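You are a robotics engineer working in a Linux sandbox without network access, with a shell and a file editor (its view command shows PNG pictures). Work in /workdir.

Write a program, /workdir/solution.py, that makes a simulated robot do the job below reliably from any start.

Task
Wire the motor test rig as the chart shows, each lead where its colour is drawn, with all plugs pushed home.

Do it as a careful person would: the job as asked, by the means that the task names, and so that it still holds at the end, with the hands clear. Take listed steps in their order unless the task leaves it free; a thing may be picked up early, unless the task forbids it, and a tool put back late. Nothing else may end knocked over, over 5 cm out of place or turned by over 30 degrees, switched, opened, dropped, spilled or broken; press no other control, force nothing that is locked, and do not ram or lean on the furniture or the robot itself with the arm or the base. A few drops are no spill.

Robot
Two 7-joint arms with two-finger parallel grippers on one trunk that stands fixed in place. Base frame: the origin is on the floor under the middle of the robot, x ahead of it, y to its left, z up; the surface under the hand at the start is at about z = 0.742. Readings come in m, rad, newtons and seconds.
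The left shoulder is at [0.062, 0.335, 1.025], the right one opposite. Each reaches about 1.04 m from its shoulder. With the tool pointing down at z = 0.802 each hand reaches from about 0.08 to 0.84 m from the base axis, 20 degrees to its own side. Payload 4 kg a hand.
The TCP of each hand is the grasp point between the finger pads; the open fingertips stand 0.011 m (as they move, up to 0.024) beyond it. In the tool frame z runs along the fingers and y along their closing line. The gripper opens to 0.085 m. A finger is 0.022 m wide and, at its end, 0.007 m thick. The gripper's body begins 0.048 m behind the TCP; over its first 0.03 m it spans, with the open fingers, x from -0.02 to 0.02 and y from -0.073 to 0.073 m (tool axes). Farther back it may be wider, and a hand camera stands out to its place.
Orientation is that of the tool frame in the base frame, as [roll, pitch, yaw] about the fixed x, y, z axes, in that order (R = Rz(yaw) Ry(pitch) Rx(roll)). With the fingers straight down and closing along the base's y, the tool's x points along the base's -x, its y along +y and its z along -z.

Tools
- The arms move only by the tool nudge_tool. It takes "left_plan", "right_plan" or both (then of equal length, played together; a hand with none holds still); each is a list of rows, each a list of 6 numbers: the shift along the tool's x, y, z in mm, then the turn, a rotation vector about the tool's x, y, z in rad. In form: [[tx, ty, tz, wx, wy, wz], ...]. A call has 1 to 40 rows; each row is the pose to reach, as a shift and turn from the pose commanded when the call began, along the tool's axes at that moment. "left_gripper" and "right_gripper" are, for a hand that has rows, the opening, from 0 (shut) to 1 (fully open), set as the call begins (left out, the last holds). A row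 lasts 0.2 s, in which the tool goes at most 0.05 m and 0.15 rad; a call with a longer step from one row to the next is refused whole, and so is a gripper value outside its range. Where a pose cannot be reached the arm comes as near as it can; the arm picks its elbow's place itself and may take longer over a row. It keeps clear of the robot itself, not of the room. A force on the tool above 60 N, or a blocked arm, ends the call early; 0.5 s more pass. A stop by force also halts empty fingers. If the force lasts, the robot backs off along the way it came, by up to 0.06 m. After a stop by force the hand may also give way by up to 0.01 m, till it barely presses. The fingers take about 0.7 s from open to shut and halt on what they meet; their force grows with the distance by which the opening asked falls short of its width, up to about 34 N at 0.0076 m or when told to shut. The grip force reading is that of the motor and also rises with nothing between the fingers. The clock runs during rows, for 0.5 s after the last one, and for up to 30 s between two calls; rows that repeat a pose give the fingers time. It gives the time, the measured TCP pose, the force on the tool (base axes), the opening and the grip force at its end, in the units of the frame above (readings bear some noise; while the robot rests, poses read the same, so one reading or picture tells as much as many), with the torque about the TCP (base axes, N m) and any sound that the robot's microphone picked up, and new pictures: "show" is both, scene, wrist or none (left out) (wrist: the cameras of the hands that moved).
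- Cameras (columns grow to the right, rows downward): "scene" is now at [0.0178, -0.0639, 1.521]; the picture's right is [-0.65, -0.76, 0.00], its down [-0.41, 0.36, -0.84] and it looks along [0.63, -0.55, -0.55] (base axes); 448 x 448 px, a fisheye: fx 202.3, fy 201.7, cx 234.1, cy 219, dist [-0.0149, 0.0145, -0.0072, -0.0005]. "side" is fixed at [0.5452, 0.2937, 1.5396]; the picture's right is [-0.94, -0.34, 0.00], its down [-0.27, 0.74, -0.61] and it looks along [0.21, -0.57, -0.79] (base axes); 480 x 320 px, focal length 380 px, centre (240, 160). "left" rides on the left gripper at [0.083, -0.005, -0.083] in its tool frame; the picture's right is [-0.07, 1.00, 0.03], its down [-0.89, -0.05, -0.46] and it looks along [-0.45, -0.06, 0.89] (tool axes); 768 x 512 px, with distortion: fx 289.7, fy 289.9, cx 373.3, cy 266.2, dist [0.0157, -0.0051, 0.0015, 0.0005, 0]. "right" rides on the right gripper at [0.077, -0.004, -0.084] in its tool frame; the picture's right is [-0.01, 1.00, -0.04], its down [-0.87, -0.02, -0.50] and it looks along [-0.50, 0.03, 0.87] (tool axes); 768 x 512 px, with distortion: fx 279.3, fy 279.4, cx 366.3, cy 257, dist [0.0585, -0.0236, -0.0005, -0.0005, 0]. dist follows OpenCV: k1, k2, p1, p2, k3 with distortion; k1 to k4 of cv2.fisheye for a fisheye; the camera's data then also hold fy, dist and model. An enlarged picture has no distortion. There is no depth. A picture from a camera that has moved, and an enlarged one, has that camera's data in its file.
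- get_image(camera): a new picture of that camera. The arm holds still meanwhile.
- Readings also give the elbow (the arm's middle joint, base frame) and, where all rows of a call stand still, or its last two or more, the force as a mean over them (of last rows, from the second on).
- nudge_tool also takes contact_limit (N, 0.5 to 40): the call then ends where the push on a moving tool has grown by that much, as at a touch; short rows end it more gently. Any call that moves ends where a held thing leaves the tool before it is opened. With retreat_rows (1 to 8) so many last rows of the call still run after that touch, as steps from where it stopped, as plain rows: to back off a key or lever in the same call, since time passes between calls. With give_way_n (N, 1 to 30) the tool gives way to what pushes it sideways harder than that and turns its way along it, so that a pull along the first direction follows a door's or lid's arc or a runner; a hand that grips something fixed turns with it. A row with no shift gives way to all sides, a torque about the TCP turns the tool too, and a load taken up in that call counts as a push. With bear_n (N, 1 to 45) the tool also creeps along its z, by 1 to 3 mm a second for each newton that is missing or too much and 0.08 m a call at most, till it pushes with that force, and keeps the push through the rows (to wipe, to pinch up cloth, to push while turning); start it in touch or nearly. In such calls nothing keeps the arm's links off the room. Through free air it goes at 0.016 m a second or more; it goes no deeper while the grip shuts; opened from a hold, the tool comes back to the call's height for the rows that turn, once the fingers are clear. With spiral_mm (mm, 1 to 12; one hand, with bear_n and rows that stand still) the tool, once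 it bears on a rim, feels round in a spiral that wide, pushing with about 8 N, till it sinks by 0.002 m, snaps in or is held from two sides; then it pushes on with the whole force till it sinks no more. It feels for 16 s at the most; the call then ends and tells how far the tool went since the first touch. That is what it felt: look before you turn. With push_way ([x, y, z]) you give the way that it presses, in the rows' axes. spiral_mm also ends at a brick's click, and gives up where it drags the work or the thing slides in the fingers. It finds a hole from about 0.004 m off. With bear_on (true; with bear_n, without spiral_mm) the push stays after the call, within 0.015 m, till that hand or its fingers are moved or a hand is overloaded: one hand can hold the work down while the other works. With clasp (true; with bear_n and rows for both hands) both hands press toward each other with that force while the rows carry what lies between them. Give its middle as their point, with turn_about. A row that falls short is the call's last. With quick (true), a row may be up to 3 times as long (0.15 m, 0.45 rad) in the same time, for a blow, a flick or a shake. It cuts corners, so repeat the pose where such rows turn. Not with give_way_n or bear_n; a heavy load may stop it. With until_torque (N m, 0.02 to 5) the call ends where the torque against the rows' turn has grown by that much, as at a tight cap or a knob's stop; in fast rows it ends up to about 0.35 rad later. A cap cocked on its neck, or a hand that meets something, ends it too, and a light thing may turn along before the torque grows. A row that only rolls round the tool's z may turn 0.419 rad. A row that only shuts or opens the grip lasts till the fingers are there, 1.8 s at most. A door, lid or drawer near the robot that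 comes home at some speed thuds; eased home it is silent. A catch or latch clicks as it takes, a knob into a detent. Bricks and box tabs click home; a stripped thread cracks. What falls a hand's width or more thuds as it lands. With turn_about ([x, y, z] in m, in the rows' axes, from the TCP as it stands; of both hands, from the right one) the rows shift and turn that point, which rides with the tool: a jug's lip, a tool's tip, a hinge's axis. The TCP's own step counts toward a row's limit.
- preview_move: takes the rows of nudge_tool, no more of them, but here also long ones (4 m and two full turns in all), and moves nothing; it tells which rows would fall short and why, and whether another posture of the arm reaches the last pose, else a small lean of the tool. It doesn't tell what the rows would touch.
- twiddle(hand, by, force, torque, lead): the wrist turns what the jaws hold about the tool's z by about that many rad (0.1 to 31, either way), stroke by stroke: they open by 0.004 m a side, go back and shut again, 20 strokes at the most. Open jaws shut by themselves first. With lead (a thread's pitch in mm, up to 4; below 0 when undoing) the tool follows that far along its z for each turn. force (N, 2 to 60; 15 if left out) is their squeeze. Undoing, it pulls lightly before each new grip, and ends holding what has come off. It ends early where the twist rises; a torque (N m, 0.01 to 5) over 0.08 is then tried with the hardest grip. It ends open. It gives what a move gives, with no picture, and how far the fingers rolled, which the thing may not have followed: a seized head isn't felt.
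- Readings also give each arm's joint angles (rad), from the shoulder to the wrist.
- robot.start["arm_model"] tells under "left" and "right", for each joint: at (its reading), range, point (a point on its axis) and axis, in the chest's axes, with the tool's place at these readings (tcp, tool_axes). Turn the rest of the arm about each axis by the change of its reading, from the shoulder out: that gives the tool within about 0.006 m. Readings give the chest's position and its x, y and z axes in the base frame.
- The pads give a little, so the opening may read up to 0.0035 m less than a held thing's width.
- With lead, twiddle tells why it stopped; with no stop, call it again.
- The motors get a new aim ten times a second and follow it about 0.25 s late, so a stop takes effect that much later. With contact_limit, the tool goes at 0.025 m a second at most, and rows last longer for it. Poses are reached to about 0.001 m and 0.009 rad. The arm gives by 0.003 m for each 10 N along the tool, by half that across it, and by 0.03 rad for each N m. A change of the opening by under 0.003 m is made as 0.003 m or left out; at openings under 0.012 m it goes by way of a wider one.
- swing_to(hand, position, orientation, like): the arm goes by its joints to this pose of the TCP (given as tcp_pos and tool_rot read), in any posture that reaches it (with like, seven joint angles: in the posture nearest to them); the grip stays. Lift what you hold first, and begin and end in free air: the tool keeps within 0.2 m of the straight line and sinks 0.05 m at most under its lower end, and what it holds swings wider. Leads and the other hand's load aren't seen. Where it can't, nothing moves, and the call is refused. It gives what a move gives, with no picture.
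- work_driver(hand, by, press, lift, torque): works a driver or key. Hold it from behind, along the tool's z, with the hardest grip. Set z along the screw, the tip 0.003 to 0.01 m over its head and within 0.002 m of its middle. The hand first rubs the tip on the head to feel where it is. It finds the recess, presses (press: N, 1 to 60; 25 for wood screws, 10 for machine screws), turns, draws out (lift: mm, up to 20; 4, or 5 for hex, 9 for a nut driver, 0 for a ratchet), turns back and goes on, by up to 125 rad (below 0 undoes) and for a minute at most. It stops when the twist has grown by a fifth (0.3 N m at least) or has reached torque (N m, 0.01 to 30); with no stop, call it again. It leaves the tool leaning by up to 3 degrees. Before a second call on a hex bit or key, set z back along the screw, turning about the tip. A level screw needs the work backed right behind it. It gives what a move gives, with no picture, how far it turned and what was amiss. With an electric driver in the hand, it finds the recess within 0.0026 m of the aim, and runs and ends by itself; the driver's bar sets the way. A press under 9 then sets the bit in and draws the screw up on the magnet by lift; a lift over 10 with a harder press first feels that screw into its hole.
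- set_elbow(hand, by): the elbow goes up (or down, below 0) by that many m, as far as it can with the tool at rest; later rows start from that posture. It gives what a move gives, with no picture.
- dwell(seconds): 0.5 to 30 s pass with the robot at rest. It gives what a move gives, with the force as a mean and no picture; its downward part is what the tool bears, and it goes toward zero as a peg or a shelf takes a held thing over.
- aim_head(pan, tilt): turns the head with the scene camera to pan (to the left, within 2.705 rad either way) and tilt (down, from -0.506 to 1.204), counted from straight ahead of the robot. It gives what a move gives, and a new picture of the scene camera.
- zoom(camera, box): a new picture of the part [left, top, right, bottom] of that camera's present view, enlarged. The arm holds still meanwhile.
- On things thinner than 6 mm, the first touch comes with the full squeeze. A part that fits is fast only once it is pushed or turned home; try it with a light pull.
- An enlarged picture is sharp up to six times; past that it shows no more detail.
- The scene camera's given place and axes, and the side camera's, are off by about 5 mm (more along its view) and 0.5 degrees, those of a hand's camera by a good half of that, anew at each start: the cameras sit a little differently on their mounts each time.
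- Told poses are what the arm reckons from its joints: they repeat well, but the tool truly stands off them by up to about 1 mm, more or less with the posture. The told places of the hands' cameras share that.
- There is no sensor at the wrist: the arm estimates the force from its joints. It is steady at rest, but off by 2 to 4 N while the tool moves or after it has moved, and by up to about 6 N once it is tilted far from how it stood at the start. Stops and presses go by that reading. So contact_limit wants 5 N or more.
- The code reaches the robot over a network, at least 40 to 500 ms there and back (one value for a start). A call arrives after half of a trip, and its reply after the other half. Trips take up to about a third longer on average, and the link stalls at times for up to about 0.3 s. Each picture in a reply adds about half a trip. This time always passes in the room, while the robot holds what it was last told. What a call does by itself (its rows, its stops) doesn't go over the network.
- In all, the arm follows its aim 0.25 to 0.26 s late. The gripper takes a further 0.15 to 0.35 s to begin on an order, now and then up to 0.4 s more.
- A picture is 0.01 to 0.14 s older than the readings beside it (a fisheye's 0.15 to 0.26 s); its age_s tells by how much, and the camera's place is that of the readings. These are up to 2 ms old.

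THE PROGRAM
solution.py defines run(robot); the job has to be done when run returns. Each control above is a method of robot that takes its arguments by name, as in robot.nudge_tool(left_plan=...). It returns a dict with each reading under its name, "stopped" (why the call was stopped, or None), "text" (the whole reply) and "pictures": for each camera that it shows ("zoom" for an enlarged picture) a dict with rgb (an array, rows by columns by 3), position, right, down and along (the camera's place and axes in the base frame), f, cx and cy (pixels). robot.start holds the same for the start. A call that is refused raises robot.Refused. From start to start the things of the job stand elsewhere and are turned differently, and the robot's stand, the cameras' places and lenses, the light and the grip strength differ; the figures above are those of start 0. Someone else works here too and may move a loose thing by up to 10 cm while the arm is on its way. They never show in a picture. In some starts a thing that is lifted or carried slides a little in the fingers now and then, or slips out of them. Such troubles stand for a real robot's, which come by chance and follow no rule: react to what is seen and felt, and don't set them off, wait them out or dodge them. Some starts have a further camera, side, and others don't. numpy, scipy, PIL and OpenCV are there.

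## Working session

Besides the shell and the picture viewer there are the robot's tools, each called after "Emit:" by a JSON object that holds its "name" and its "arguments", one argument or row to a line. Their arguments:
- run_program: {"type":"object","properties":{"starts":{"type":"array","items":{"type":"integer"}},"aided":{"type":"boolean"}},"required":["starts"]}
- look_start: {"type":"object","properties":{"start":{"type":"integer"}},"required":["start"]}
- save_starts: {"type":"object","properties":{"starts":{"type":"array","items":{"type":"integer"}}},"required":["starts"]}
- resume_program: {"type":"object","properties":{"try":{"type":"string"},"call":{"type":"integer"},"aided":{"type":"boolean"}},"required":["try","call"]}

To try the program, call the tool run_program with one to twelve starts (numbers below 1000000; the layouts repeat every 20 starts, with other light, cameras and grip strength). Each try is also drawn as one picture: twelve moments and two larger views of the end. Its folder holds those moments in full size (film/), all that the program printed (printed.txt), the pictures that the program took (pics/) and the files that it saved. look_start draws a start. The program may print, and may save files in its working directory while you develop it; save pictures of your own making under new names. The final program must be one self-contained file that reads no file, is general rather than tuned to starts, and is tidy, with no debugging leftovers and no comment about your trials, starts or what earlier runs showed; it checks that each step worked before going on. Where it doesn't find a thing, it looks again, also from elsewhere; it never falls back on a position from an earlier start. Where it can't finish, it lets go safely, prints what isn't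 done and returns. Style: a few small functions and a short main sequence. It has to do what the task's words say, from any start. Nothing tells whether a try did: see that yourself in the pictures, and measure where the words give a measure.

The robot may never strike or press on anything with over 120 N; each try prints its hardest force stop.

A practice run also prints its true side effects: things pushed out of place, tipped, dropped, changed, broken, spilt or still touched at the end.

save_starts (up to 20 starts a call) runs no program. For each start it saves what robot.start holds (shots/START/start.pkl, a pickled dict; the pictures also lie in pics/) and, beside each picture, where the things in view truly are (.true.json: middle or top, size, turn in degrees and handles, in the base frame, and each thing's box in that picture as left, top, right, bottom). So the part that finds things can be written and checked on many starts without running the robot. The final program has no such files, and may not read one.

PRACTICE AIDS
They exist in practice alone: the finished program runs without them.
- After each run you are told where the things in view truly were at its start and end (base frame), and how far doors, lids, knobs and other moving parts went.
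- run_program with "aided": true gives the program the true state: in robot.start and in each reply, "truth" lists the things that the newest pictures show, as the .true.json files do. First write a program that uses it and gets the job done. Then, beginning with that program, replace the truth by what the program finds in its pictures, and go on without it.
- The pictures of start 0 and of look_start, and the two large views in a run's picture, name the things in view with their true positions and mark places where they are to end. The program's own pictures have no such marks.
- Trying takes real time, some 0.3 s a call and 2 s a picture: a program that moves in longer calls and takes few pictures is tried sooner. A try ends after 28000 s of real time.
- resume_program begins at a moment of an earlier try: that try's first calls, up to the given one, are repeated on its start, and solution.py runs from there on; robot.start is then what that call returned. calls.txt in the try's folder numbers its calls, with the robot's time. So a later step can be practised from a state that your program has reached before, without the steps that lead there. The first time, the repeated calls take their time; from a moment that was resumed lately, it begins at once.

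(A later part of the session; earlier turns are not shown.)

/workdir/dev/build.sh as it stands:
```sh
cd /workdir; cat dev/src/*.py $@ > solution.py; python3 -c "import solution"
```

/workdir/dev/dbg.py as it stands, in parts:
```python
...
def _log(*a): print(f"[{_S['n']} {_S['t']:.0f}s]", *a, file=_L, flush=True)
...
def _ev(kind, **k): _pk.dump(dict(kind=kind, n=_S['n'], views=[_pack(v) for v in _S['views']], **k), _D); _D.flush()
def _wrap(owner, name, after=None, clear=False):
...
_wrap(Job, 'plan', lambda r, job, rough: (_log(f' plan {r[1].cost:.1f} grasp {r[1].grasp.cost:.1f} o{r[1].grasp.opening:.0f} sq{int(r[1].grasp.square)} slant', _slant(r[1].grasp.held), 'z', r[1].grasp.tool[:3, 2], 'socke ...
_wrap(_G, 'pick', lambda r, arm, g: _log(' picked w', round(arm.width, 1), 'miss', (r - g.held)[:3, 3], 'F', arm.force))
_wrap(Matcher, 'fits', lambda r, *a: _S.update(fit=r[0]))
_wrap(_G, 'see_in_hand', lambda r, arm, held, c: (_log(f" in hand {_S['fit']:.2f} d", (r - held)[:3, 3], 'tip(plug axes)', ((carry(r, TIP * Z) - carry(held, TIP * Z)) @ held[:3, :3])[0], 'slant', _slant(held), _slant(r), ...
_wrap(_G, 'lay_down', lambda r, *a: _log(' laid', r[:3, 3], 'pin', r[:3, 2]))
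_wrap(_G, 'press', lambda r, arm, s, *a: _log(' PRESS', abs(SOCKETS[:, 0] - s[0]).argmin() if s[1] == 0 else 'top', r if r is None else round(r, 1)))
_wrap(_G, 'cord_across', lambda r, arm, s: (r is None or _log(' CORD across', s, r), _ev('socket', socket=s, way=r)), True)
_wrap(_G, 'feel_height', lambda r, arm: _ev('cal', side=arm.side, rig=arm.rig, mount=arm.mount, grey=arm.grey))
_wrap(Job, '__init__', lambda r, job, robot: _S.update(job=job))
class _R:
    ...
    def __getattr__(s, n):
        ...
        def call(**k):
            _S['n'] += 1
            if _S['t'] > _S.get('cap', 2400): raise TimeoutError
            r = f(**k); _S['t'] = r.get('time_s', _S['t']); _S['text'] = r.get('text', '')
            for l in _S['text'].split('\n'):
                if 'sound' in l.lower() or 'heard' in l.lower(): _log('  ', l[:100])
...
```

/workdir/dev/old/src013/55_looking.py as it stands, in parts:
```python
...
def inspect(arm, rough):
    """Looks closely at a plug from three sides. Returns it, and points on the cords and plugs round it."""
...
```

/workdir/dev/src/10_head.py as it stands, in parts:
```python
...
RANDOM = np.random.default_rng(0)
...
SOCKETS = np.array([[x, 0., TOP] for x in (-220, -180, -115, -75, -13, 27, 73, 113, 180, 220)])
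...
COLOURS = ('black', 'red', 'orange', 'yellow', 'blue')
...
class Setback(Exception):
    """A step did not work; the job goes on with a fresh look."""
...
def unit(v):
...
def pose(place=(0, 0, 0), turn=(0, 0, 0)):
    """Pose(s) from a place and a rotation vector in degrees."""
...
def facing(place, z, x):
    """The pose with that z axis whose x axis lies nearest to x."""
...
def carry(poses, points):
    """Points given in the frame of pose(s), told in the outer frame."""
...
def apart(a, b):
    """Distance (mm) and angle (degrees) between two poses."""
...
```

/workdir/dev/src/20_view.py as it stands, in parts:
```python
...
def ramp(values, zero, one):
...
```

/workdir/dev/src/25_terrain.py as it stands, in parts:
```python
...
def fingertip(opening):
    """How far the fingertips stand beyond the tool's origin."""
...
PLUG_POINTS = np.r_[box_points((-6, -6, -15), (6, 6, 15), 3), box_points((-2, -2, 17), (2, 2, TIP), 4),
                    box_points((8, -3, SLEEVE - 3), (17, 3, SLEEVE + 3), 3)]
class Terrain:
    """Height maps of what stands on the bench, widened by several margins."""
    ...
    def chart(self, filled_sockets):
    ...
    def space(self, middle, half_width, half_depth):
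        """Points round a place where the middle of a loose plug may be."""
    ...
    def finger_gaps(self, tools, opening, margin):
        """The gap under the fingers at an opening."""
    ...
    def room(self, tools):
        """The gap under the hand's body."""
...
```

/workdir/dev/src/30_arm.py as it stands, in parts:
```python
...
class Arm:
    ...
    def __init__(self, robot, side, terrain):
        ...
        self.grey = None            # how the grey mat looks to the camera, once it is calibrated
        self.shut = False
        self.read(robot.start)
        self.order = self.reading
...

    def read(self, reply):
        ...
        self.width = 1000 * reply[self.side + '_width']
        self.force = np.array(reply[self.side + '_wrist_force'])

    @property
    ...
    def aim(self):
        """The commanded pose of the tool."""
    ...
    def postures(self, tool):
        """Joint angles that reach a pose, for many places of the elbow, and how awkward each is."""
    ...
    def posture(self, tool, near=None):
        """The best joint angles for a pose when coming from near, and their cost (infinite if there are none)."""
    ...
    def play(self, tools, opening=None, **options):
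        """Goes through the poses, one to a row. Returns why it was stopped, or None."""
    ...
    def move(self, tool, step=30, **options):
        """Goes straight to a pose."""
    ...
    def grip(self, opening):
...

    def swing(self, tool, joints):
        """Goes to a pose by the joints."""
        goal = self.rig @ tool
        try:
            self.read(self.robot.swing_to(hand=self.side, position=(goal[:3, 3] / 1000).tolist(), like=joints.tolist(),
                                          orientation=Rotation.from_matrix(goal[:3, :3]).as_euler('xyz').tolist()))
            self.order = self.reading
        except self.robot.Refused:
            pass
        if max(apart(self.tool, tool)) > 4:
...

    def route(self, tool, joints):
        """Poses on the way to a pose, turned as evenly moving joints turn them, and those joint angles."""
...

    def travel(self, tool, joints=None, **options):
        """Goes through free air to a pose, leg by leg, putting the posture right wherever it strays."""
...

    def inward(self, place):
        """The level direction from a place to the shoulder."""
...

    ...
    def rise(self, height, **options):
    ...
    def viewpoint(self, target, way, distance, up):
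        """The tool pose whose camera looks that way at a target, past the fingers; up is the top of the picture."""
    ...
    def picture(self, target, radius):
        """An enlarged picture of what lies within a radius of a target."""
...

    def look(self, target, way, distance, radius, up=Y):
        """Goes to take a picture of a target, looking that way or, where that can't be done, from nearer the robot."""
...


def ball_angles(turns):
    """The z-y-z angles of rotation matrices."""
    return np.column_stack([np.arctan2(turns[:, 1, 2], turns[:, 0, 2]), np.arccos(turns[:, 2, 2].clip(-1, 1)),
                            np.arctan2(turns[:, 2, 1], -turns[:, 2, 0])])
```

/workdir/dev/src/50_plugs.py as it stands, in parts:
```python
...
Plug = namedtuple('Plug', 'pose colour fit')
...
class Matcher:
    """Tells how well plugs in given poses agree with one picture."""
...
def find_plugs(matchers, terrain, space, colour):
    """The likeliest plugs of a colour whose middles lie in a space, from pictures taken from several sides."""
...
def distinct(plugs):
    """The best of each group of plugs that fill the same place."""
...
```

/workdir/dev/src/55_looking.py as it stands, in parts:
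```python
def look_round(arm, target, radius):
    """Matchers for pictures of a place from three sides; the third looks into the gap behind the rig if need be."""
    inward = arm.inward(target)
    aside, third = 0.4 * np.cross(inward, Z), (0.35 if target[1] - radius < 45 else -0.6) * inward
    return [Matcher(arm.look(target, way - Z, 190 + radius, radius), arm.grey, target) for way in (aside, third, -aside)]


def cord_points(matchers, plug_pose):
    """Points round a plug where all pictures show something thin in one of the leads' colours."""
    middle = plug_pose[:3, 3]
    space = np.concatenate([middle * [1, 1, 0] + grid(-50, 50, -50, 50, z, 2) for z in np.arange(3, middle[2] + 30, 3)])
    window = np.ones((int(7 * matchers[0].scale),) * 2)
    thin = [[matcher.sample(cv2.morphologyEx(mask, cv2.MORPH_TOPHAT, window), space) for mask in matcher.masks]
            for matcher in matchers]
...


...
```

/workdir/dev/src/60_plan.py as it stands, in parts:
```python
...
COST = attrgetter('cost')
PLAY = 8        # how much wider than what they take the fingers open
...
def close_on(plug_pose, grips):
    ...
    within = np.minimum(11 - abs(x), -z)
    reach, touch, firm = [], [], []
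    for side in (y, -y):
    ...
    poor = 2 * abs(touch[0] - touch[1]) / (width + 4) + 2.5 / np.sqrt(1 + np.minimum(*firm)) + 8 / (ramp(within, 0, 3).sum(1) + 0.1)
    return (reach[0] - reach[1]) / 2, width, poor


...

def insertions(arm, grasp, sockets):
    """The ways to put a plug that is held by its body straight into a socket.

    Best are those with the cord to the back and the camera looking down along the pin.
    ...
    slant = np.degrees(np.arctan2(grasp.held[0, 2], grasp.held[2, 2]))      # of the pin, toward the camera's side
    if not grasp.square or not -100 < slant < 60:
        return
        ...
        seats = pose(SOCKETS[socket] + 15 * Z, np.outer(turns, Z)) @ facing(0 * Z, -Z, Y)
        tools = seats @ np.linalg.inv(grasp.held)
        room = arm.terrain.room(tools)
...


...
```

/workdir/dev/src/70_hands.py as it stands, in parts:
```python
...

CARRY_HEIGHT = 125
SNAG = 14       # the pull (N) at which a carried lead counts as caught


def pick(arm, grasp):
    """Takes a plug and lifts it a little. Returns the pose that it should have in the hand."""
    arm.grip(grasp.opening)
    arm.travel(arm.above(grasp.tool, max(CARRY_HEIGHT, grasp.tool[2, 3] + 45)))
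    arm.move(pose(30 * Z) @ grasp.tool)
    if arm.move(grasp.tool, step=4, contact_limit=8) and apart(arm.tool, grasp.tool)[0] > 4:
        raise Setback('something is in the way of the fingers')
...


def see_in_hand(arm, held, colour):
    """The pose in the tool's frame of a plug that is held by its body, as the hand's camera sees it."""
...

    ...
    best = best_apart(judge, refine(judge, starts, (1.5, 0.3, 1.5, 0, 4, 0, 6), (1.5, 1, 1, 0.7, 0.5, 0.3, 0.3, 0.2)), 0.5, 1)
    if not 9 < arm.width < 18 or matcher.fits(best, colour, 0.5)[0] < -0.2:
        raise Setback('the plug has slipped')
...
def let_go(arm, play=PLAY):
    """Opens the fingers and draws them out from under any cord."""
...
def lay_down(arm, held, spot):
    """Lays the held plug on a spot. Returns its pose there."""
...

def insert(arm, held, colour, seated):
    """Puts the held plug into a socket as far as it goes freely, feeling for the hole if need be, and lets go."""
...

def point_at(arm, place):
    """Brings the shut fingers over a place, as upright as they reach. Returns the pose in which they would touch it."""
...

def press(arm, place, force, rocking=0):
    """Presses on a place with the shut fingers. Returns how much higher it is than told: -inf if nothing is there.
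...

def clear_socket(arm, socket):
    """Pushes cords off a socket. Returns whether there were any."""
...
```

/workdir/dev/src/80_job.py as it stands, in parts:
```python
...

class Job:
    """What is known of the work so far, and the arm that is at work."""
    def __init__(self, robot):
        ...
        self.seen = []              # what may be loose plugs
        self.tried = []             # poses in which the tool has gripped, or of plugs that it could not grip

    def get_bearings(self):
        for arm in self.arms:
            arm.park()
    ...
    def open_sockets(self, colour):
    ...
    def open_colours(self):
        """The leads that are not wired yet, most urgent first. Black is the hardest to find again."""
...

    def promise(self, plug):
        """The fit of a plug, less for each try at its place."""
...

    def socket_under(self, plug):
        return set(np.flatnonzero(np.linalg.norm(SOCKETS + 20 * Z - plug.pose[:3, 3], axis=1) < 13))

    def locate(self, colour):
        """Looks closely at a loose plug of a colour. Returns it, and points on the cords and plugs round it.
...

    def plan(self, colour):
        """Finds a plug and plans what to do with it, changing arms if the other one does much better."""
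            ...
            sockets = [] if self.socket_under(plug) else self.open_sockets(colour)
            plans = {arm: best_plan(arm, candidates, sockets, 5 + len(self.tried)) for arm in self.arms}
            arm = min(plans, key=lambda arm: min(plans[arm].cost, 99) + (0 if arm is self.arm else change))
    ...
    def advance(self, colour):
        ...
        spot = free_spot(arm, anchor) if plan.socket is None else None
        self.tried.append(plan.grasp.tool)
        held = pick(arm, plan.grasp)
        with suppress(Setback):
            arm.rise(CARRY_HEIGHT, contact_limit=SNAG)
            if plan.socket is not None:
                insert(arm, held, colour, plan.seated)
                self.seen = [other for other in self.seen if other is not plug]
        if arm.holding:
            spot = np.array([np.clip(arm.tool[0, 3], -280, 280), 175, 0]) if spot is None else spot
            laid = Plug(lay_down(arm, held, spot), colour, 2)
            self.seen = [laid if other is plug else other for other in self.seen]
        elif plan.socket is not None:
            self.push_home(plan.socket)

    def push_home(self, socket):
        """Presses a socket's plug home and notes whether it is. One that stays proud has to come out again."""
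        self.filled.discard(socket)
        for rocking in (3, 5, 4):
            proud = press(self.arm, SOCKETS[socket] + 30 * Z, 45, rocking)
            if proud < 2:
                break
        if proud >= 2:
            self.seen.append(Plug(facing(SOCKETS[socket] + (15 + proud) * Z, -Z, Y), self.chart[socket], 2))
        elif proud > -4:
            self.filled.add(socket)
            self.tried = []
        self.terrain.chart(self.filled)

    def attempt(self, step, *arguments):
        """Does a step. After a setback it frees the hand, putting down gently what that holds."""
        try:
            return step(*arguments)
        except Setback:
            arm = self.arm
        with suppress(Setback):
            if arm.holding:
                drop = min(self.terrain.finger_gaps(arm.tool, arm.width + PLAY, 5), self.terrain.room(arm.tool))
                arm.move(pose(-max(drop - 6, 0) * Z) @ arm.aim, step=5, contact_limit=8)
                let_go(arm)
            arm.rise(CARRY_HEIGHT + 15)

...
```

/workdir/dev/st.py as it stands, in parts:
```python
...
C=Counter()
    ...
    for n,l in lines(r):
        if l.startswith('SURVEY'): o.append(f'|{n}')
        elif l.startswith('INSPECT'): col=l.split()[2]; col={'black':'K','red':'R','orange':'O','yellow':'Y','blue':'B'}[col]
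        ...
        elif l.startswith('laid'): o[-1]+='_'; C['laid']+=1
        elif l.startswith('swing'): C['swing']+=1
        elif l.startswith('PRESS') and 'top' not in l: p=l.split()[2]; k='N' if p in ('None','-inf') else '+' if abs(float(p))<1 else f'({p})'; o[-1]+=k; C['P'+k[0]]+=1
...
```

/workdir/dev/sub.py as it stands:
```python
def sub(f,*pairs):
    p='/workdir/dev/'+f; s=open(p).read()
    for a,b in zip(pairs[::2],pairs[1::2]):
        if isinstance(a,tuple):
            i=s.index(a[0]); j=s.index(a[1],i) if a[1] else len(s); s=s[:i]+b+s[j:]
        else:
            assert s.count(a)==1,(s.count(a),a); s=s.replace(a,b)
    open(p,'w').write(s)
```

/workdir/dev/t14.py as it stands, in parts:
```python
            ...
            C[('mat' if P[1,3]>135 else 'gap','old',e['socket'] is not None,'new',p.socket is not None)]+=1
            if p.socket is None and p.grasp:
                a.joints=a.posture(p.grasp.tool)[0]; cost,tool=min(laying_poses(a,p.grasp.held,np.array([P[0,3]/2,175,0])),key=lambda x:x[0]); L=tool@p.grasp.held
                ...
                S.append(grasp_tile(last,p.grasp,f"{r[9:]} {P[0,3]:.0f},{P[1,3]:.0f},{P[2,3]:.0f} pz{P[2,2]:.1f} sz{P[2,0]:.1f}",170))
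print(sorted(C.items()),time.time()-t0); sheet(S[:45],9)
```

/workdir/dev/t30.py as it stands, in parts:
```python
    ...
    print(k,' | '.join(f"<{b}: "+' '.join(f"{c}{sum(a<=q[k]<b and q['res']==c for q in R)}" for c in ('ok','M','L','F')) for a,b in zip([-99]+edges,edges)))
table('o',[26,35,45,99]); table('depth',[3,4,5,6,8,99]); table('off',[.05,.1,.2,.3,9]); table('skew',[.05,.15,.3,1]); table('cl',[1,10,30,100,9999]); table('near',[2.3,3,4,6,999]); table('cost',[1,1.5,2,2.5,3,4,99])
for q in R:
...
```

View /workdir/view/a.png

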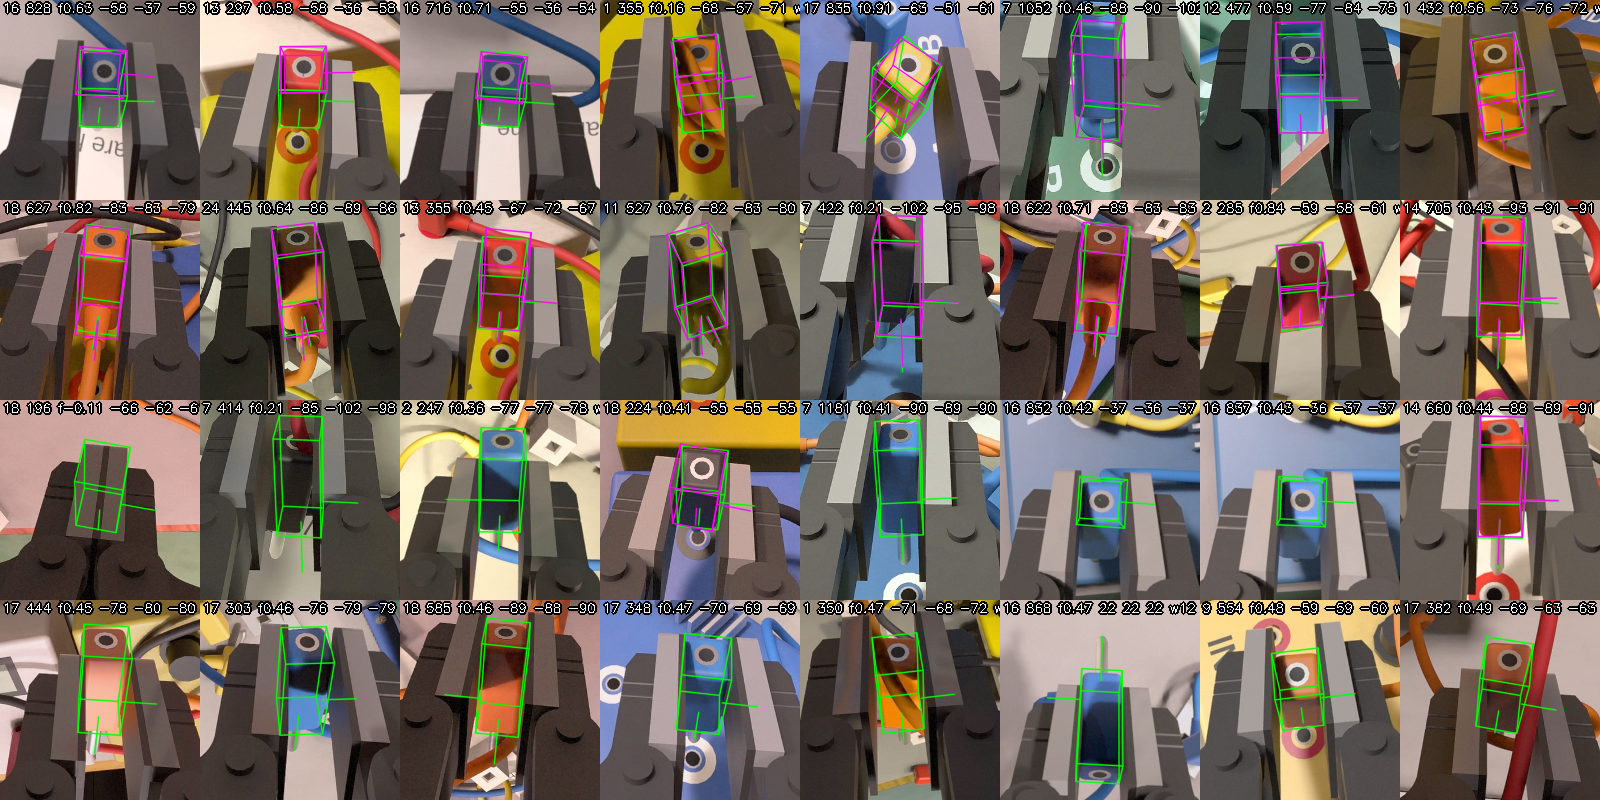

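```bash
cd /workdir/dev && export OMP_NUM_THREADS=1 && sed -i "s/table('depth',\[3,4,5,6,8,99\])/table('depth',[0.5,1,1.5,2,2.5,3,4,99])/" t30.py && python3 t30.py 13 14 | grep depth; python3 - <<'E'
from sub import sub
sub('src/30_arm.py',
"        self.shut = False\n","        self.shut = self.snapped = False\n",
"        self.force = np.array(reply[self.side + '_wrist_force'])\n","        self.snapped |= 'snap' in reply['text'].partition('heard:')[2]\n",
('    def swing(self','    def route('),'''    def swing(self, tool, joints):
        """Goes to a pose by the joints, if it can."""
        goal = self.rig @ tool
        with suppress(self.robot.Refused):
            self.read(self.robot.swing_to(hand=self.side, position=(goal[:3, 3] / 1000).tolist(), like=joints.tolist(),
                                          orientation=Rotation.from_matrix(goal[:3, :3]).as_euler('xyz').tolist()))
            self.order = self.reading

''',
('    def travel(self','    def inward('),'''    def travel(self, tool, **options):
        """Goes through free air to a pose, leg by leg, putting the posture right wherever it strays."""
        joints = self.posture(tool)[0]
        for _ in range(0 if joints is None else 8):
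            tools, angles = self.route(tool, joints)
            leg = np.array_split(tools, (len(tools) + 11) // 12)[0]
            if self.play(leg, **options):
                slack = leg[0][:3, 3] - self.aim[:3, 3]
                self.move(pose(slack * 30 / max(np.linalg.norm(slack), 30)) @ self.aim)
                raise Setback('the hand was held up on its way')
            astray = abs(self.joints - angles[len(leg) - 1]).max() > (0.6 if len(leg) == len(tools) else 1)
            if astray or max(apart(self.tool, leg[-1])) > 4:
                self.swing(leg[-1], angles[len(leg) - 1])
            if max(apart(self.tool, tool)) < 4:
                return
        raise Setback('there is no way to a pose')

''',
('    def look(self','\n\ndef ball_angles'),'''    def look(self, target, way, distance, radius, up=Y, others=()):
        """Goes to take a picture of a target, looking as nearly that way as it can but not as other views do."""
        *offsets, turns = np.transpose(list(product(np.linspace(-1.2, 1.2, 17), np.linspace(-1.2, 1.2, 17), [0], (0, -50, 50))))
        ways = unit(way + np.transpose(offsets))
        costs = np.linalg.norm(ways - unit(way), axis=1) + abs(turns) / 150
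        costs += sum(ramp(np.linalg.norm(ways - unit(target - other.camera[:3, 3]), axis=1), 0.45, 0) for other in others)
        for i in np.argsort(costs):
            tool = self.viewpoint(target, ways[i], distance, carry(pose(turn=turns[i] * Z), up)[0])
            if ways[i, 2] < -0.6 and len(self.postures(tool)[0]) and self.terrain.room(tool) > 15:
                self.travel(tool)
                return self.picture(target, radius)
        raise Setback('a place cannot be looked at')
''')
sub('src/55_looking.py',
('def look_round','def cord_points'),'''def look_round(arm, target, radius):
    """Matchers for pictures of a place from three sides; one of them looks into the gap behind the rig if need be."""
    inward, views = arm.inward(target), []
    aside, third = 0.4 * np.cross(inward, Z), (0.35 if 30 < target[1] < 45 + radius else -0.6) * inward
    for way in (aside, third, -aside, -0.3 * inward):
        with suppress(Setback):
            views.append(arm.look(target, way + RANDOM.uniform(-0.08, 0.08, 3) - Z, 190 + radius, radius, others=views))
        if len(views) == 3:
            return [Matcher(view, arm.grey, target) for view in views]
    raise Setback('a place cannot be looked at from enough sides')


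''')
sub('src/60_plan.py',
('    reach, touch, firm = [], [], []','    return (reach[0] - reach[1]) / 2'),'''    sides = np.array([y, -y])
    reach = sides.max(2, where=within > -2, initial=0)
    touching = ramp(sides - reach[..., None], -2.5, 0) * ramp(within, -1, 2) + 1e-9
    touch = ((x + 1j * z) * touching).sum(2) / touching.sum(2)
    width = reach.sum(0)
    offset = 2 * abs(touch[0] - touch[1]) / (width + 4)
    scant = 2.5 / np.sqrt(1 + touching.sum(2).min(0)) + 8 / (ramp(within, 0, 3).sum(1) + 0.1)
    shallow = 1.5 * ramp((within * touching).max(2).min(0), 3.2, 0.5)
    grazing = 0.8 * ramp(within.max(1, where=(sides > reach[..., None] + 2).any(0), initial=-9), -4.5, -2)
''',
"    return (reach[0] - reach[1]) / 2, width, poor","    return (reach[0] - reach[1]) / 2, width, offset + scant + shallow + grazing")
sub('src/70_hands.py',
"CARRY_HEIGHT = 125\n","CARRY_HEIGHT, HOIST_HEIGHT = 125, 440\n",
('def pick(','    arm.grip(grasp.opening)'),'''def pick(arm, grasp, tolerance):
    """Takes a plug, if the fingers come that near their aim, and lifts it a little. Returns its pose in the hand."""
''',
"apart(arm.tool, grasp.tool)[0] > 4:","apart(arm.tool, grasp.tool)[0] > tolerance:",
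"[0] < -0.2:","[0] < 0.1:",
('def insert(','def point_at('),'''def hoist(arm, spot):
    """Lifts a whole lead clear by the held plug and lets it hang over the mat, beside a spot."""
    arm.rise(HOIST_HEIGHT - 100, contact_limit=SNAG)
    tools = pose(turn=np.outer((0, 20, 40, 60), np.cross(Z, arm.inward(spot)))) @ arm.aim
    for place in (arm.aim[:2, 3], spot[:2] - [200 * np.sign(spot[0]), 0]):
        tools[:, :3, 3] = *place, HOIST_HEIGHT
        arm.travel(min(tools, key=lambda tool: arm.posture(tool)[1]), contact_limit=SNAG)


def insert(arm, grasp, colour, socket):
    """Puts the held plug into a socket as far as it goes freely, feeling for the hole if need be, and lets go."""
    held = see_in_hand(arm, grasp.held, colour)
    plan = min(insertions(arm, grasp._replace(held=held), [socket], leeway=2), key=COST, default=None)
    if plan is None:
        raise Setback('the plug has turned too far in the fingers')
    arm.travel(pose(60 * Z) @ plan.seated @ np.linalg.inv(held), contact_limit=SNAG)
    arm.snapped = False
    for width, enough in ((3, 8.5), (5, 12)):
        arm.move(pose(34 * Z) @ plan.seated @ np.linalg.inv(held), step=5, contact_limit=SNAG)
        held = see_in_hand(arm, held, colour)
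        tool = plan.seated @ np.linalg.inv(held)
        if arm.terrain.room(tool) < -5:
            break
        arm.move(pose(23 * Z) @ tool, step=4, contact_limit=8)
        arm.move(arm.aim @ np.linalg.inv(arm.tool) @ tool, step=1.5, contact_limit=7)
        if 7.5 < arm.tool[2, 3] - tool[2, 3] < 24:
            arm.play([arm.aim] * 3, bear_n=16, spiral_mm=width, push_way=(-arm.aim[2, :3]).tolist())
        if arm.snapped or arm.tool[2, 3] - tool[2, 3] < enough:
            return let_go(arm, 5)
    arm.move(pose(45 * Z) @ arm.aim, step=5, contact_limit=SNAG)
    raise Setback('the pin did not find the socket')


''',
('def press(','def clear_socket('),'''def tip_height(arm, place):
    """How high the shut fingers' tips stand over a place."""
    return (place - carry(arm.tool, fingertip(0) * Z)[0]) @ arm.tool[:3, 2] - 5 * abs(arm.tool[:2, 2]).sum()


def press(arm, socket, latched):
    """Presses on a socket's plug with the shut fingers, harder each time, till it is home.

    Returns how far it stands proud: 0 if it is home, None if there is no plug. One that has latched may feel higher
    by a cord that lies on it. The arm strays outward as it presses, so the fingers rock inward lest the pin bind.
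    """
    place, inward = SOCKETS[socket] + 30 * Z, arm.inward(SOCKETS[socket])
    tool = point_at(arm, place)
    arm.snapped = latched
    for force, rocking in ((25, 2), (36, 3), (43, 5), (43, 3), (0, 0)):
        if not arm.move(pose(-13 * Z) @ tool, step=3, contact_limit=8) or tip_height(arm, place) < -4:
            return None
        if force and not home(arm, place):
            phases = np.linspace(0, np.pi, 4 + 3 * rocking)[:, None]
            path = rocking * (np.sin(0.8 * phases) * inward + 0.3 * np.sin(5 * phases) * np.cross(inward, Z))
            arm.play(pose(path) @ arm.aim, bear_n=force, push_way=(-arm.aim[2, :3]).tolist())
        if home(arm, place):
            return 0
        proud = tip_height(arm, place)
        arm.move(pose((proud + 6) * Z) @ tool)
    return proud


def home(arm, place):
    """Whether the plug under the fingers, whose end belongs at that place, is home."""
    return tip_height(arm, place) < (4.6 if arm.snapped else 0.9)


def feel_height(arm):
    """Corrects the rig's height by touching its top beside the nearest sockets, until two touches agree."""
    heights = []
    for place in sorted(SOCKETS - 24 * Y, key=lambda place: np.linalg.norm(carry(arm.rig, place) - arm.shoulder))[:6]:
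        arm.move(pose(-10 * Z) @ point_at(arm, place), step=2, contact_limit=8)
        height = tip_height(arm, place)
        arm.rise(CARRY_HEIGHT + 10)
        if abs(height) < 2.5 and any(abs(height - other) < 0.7 for other in heights):
            arm.rig = arm.rig @ pose(height * Z)
            return
        heights.append(height)


''')
sub('src/80_job.py',
"class Job:",'''PATIENCE = 8    # how many tries a plug gets before its lead is laid out afresh; a search of the bench counts as three


class Job:''',
"or of plugs that it could not grip\n","or of plugs that it could not grip\n        self.patience = PATIENCE\n        self.detour = 5             # the cost of laying a plug out: it grows when that was tried, and falls otherwise\n",
('    def promise(','    def socket_under('),'''    def tries(self, plug):
        return sum(np.linalg.norm((tool - plug.pose)[:2, 3]) < 25 for tool in self.tried)

    def urgency(self, plug):
        """Sure, untried plugs go first; of those, the ones that would be dragged, get covered or hold their lead back."""
        far = ramp(np.linalg.norm(SOCKETS[self.chart == plug.colour] - plug.pose[:3, 3], axis=1).min(), 200, 500)
        return min(plug.fit, 0.55) - 0.06 * self.tries(plug) + 0.3 * far + 0.07 * (plug.pose[1, 3] < 135) + 0.25 * (plug.pose[2, 2] < -0.9)

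    def scan(self, target, radius, colours):
        """Renews what is known of the plugs round a place. Returns the pictures' matchers and the plugs found."""
        reach = radius * np.array([1.1, 0.85])
        self.seen = [plug for plug in self.seen if plug.colour not in colours or (abs(plug.pose[:2, 3] - target[:2]) > reach).any()]
        matchers = look_round(self.arm, target, radius)
        found = [plug for colour in colours for plug in find_plugs(matchers, self.terrain, self.terrain.space(target, *reach), colour)]
        found = distinct(plug for plug in found if plug.fit > 0.05 and not self.socket_under(plug) & self.filled)
        self.seen += found
        return matchers, found

''',
('    def locate(','    def plan('),'''    def inspect(self, colour, least):
        """Looks closely at the likeliest plugs of a colour, until one fits that well at least.

        Returns it with points on the cords and plugs round it, or None.
        """
        def likely(plugs):
            return sorted((plug for plug in plugs if plug.colour == colour and plug.fit - 0.04 * self.tries(plug) > least),
                          key=self.urgency, reverse=True)

        for _ in range(4):
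            for rough in likely(self.seen)[:1]:
                matchers, found = self.scan(rough.pose[:3, 3], 62, self.open_colours())
                for plug in likely(plug for plug in found if apart(plug.pose, rough.pose)[0] < 15 + 35 * plug.fit):
                    others = [carry(other.pose, PLUG_POINTS) for other in found if other is not plug and other.fit > 0.3]
                    return plug, np.concatenate([cord_points(matchers, plug.pose)] + others)

    def locate(self, colour):
        """Inspects a loose plug of a colour. Where none is known the bench is searched, and poorer fits will do."""
        middle = SOCKETS[self.chart == colour, 0].mean() + RANDOM.uniform(-40, 40)
        places = [(middle + x, y, 0) for y in (110, 250, -35) for x in (0, -250, 250, -500, 500) if abs(middle + x) < 400]
        for place, least in zip([None] + places, np.linspace(0.3, 0.06, 1 + len(places))):
            with suppress(Setback):
                if place:
                    self.patience -= 3 / len(places)
                    self.scan(np.array(place), 125, [colour])
                if found := self.inspect(colour, least):
                    return found
        raise Setback(f'no {COLOURS[colour]} plug was found')

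''',
"5 + len(self.tried))","self.detour)",
('        self.tried.append(plan.grasp.tool)',None),'''        self.tried.append(plan.grasp.tool)
        self.detour += 1.5 if plan.socket is None else -1.5
        held = pick(arm, plan.grasp, 9 if plan.socket is None else 4)
        with suppress(Setback):
            arm.rise(CARRY_HEIGHT, contact_limit=SNAG)
            if plan.socket is not None:
                insert(arm, plan.grasp._replace(held=held), colour, plan.socket)
                self.seen = [other for other in self.seen if other is not plug]
            elif self.socket_under(plug) and not self.filled & set(sockets):
                hoist(arm, spot)
        if arm.holding:
            spot = np.array([np.clip(arm.tool[0, 3], -280, 280), 175, 0]) if spot is None else spot
            laid = Plug(lay_down(arm, held, spot), colour, 1)
            self.seen = [laid if other is plug else other for other in self.seen]
        elif not arm.shut:
            self.push_home(plan.socket, arm.snapped)

    def push_home(self, socket, latched):
        """Presses a socket's plug home and notes whether it is. One that stays proud has to come out again."""
        proud = press(self.arm, socket, latched)
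        self.filled.discard(socket)
        if proud:
            self.reject(socket)
        elif proud == 0:
            self.filled.add(socket)
            self.start_afresh()
        self.terrain.chart(self.filled)
        self.arm.rise(CARRY_HEIGHT + 10)

    def reject(self, socket):
        """Counts the plug in a socket as a loose one."""
        self.filled.discard(socket)
        self.terrain.chart(self.filled)
        self.seen = [plug for plug in self.seen if plug.colour != self.chart[socket]]
        self.seen.append(Plug(facing(SOCKETS[socket] + 18 * Z, -Z, Y), self.chart[socket], 1))

    def start_afresh(self):
        self.tried, self.patience, self.detour = [], PATIENCE, 5

    def attempt(self, step, *arguments):
        """Does a step and tells whether it worked. If not, the hand gently puts down what it holds and draws back."""
        with suppress(Setback, self.robot.Refused):
            step(*arguments)
            return True
        for arm in self.arms:
            with suppress(Setback, self.robot.Refused):
                if arm.holding:
                    drop = min(self.terrain.finger_gaps(arm.tool, arm.width + PLAY, 5), self.terrain.room(arm.tool))
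                    arm.move(pose(-max(drop - 6, 0) * Z) @ arm.aim, step=5, contact_limit=SNAG)
                    let_go(arm)
                arm.rise(CARRY_HEIGHT + 15)
        return False

    def wire(self, colour):
        """Works on a lead. If just one end goes in, that comes out again, to draw the other into the open."""
        for last in (False, True):
            self.start_afresh()
            while self.open_sockets(colour) and self.patience > 0:
                self.patience -= 1
                self.attempt(self.advance, colour)
            if len(self.open_sockets(colour)) == 1 and not last:
                self.reject(next(socket for socket in self.filled if self.chart[socket] == colour))


def run(robot):
    job = Job(robot)
    if any(job.attempt(job.get_bearings) for _ in range(3)):
        for _ in range(4):
            for colour in job.open_colours():
                job.wire(colour)
            for socket in range(10):
                job.attempt(job.push_home, socket, socket in job.filled)
            if not job.open_colours():
                break
    for arm in job.arms:
        job.attempt(arm.park)
    missing = [socket + 1 for socket in range(10) if socket not in job.filled]
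    print(f'Not done: no plug is home in the sockets {missing}, counted from the supply.' if missing else 'All plugs are home.')
''')
sub('dbg.py',
("_wrap(_G, 'pick'","_wrap(Matcher"),"_wrap(_G, 'pick', lambda r, arm, g, t: _log(' picked w', round(arm.width, 1), 'miss', (r - g.held)[:3, 3], 'F', arm.force))\n_wrap(Arm, 'read', lambda r, arm, reply: setattr(arm, 'force', np.array(reply[arm.side + '_wrist_force'])))\n_wrap(_G, 'hoist', lambda *a: _log(' HOISTED'))\n_wrap(Job, 'reject', lambda r, j, s: _log(' REJECT', s))\n",
("_wrap(_G, 'press'","_wrap(_G, 'cord_across'"),"_wrap(_G, 'press', lambda r, arm, s, *a: _log(' PRESS', s, r if r is None else round(r, 1), 'h', round(tip_height(arm, SOCKETS[s] + 30 * Z), 1), arm.snapped))\n",
"lambda r, arm: _ev('cal', side=arm.side, rig=arm.rig, mount=arm.mount, grey=arm.grey))","lambda r, arm: (_log(' felt', arm.rig[2, 3]), _ev('cal', side=arm.side, rig=arm.rig, mount=arm.mount, grey=arm.grey)))")
sub('st.py',"        elif l.startswith('swing')","        elif l.startswith(('HOISTED','REJECT')): o.append(l); C[l[:6]]+=1\n        elif l.startswith('swing')",
"if l.startswith('SURVEY'): o.append(f'|{n}')","if l.startswith('SURVEY'): o[-1:]=[o[-1]+'|'] if o and o[-1][0]=='|' else o[-1:]+[f'|{n}']")
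E
sh build.sh dev/dbg.py; python3 -c "
from lib import *
print(pose(np.zeros((0,3))).shape, Terrain().finger_gaps(np.zeros((0,4,4)),np.zeros(0),1))"; sed -i 's/if p.socket is None and p.grasp:/if 0:/; s/; sheet(S\[:45\],9)//' t14.py; python3 t14.py 14 3
```

```text
depth <0.5: ok2 M5 L0 F1 | <1: ok7 M3 L0 F1 | <1.5: ok12 M1 L0 F0 | <2: ok19 M6 L2 F1 | <2.5: ok22 M1 L0 F1 | <3: ok23 M3 L1 F0 | <4: ok54 M1 L0 F5 | <99: ok307 M2 L3 F12
(0, 4, 4) []
[(('gap', 'old', False, 'new', False), 9), (('gap', 'old', False, 'new', True), 1), (('gap', 'old', True, 'new', False), 4), (('gap', 'old', True, 'new', True), 14), (('mat', 'old', False, 'new', False), 8), (('mat', 'old', True, 'new', True), 32)] 80.52614545822144
```

```bash
cd /workdir/dev && export OMP_NUM_THREADS=1 && python3 - <<'E'
from sub import sub
sub('src/60_plan.py',
"def insertions(arm, grasp, sockets):","def insertions(arm, grasp, sockets, leeway=0):",
"straight into a socket.\n","straight into a socket, all but the last mm of leeway.\n",
"-100 < slant < 60","-100 - leeway < slant < 60",
"        tools = seats @ np","        tools = pose(leeway * Z) @ seats @ np")
sub('src/70_hands.py',"leeway=2","leeway=4")
sub('dbg.py',"'cap', 2400","'cap', 2800")
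E
sh build.sh dev/dbg.py
```

```text
(no output)
```

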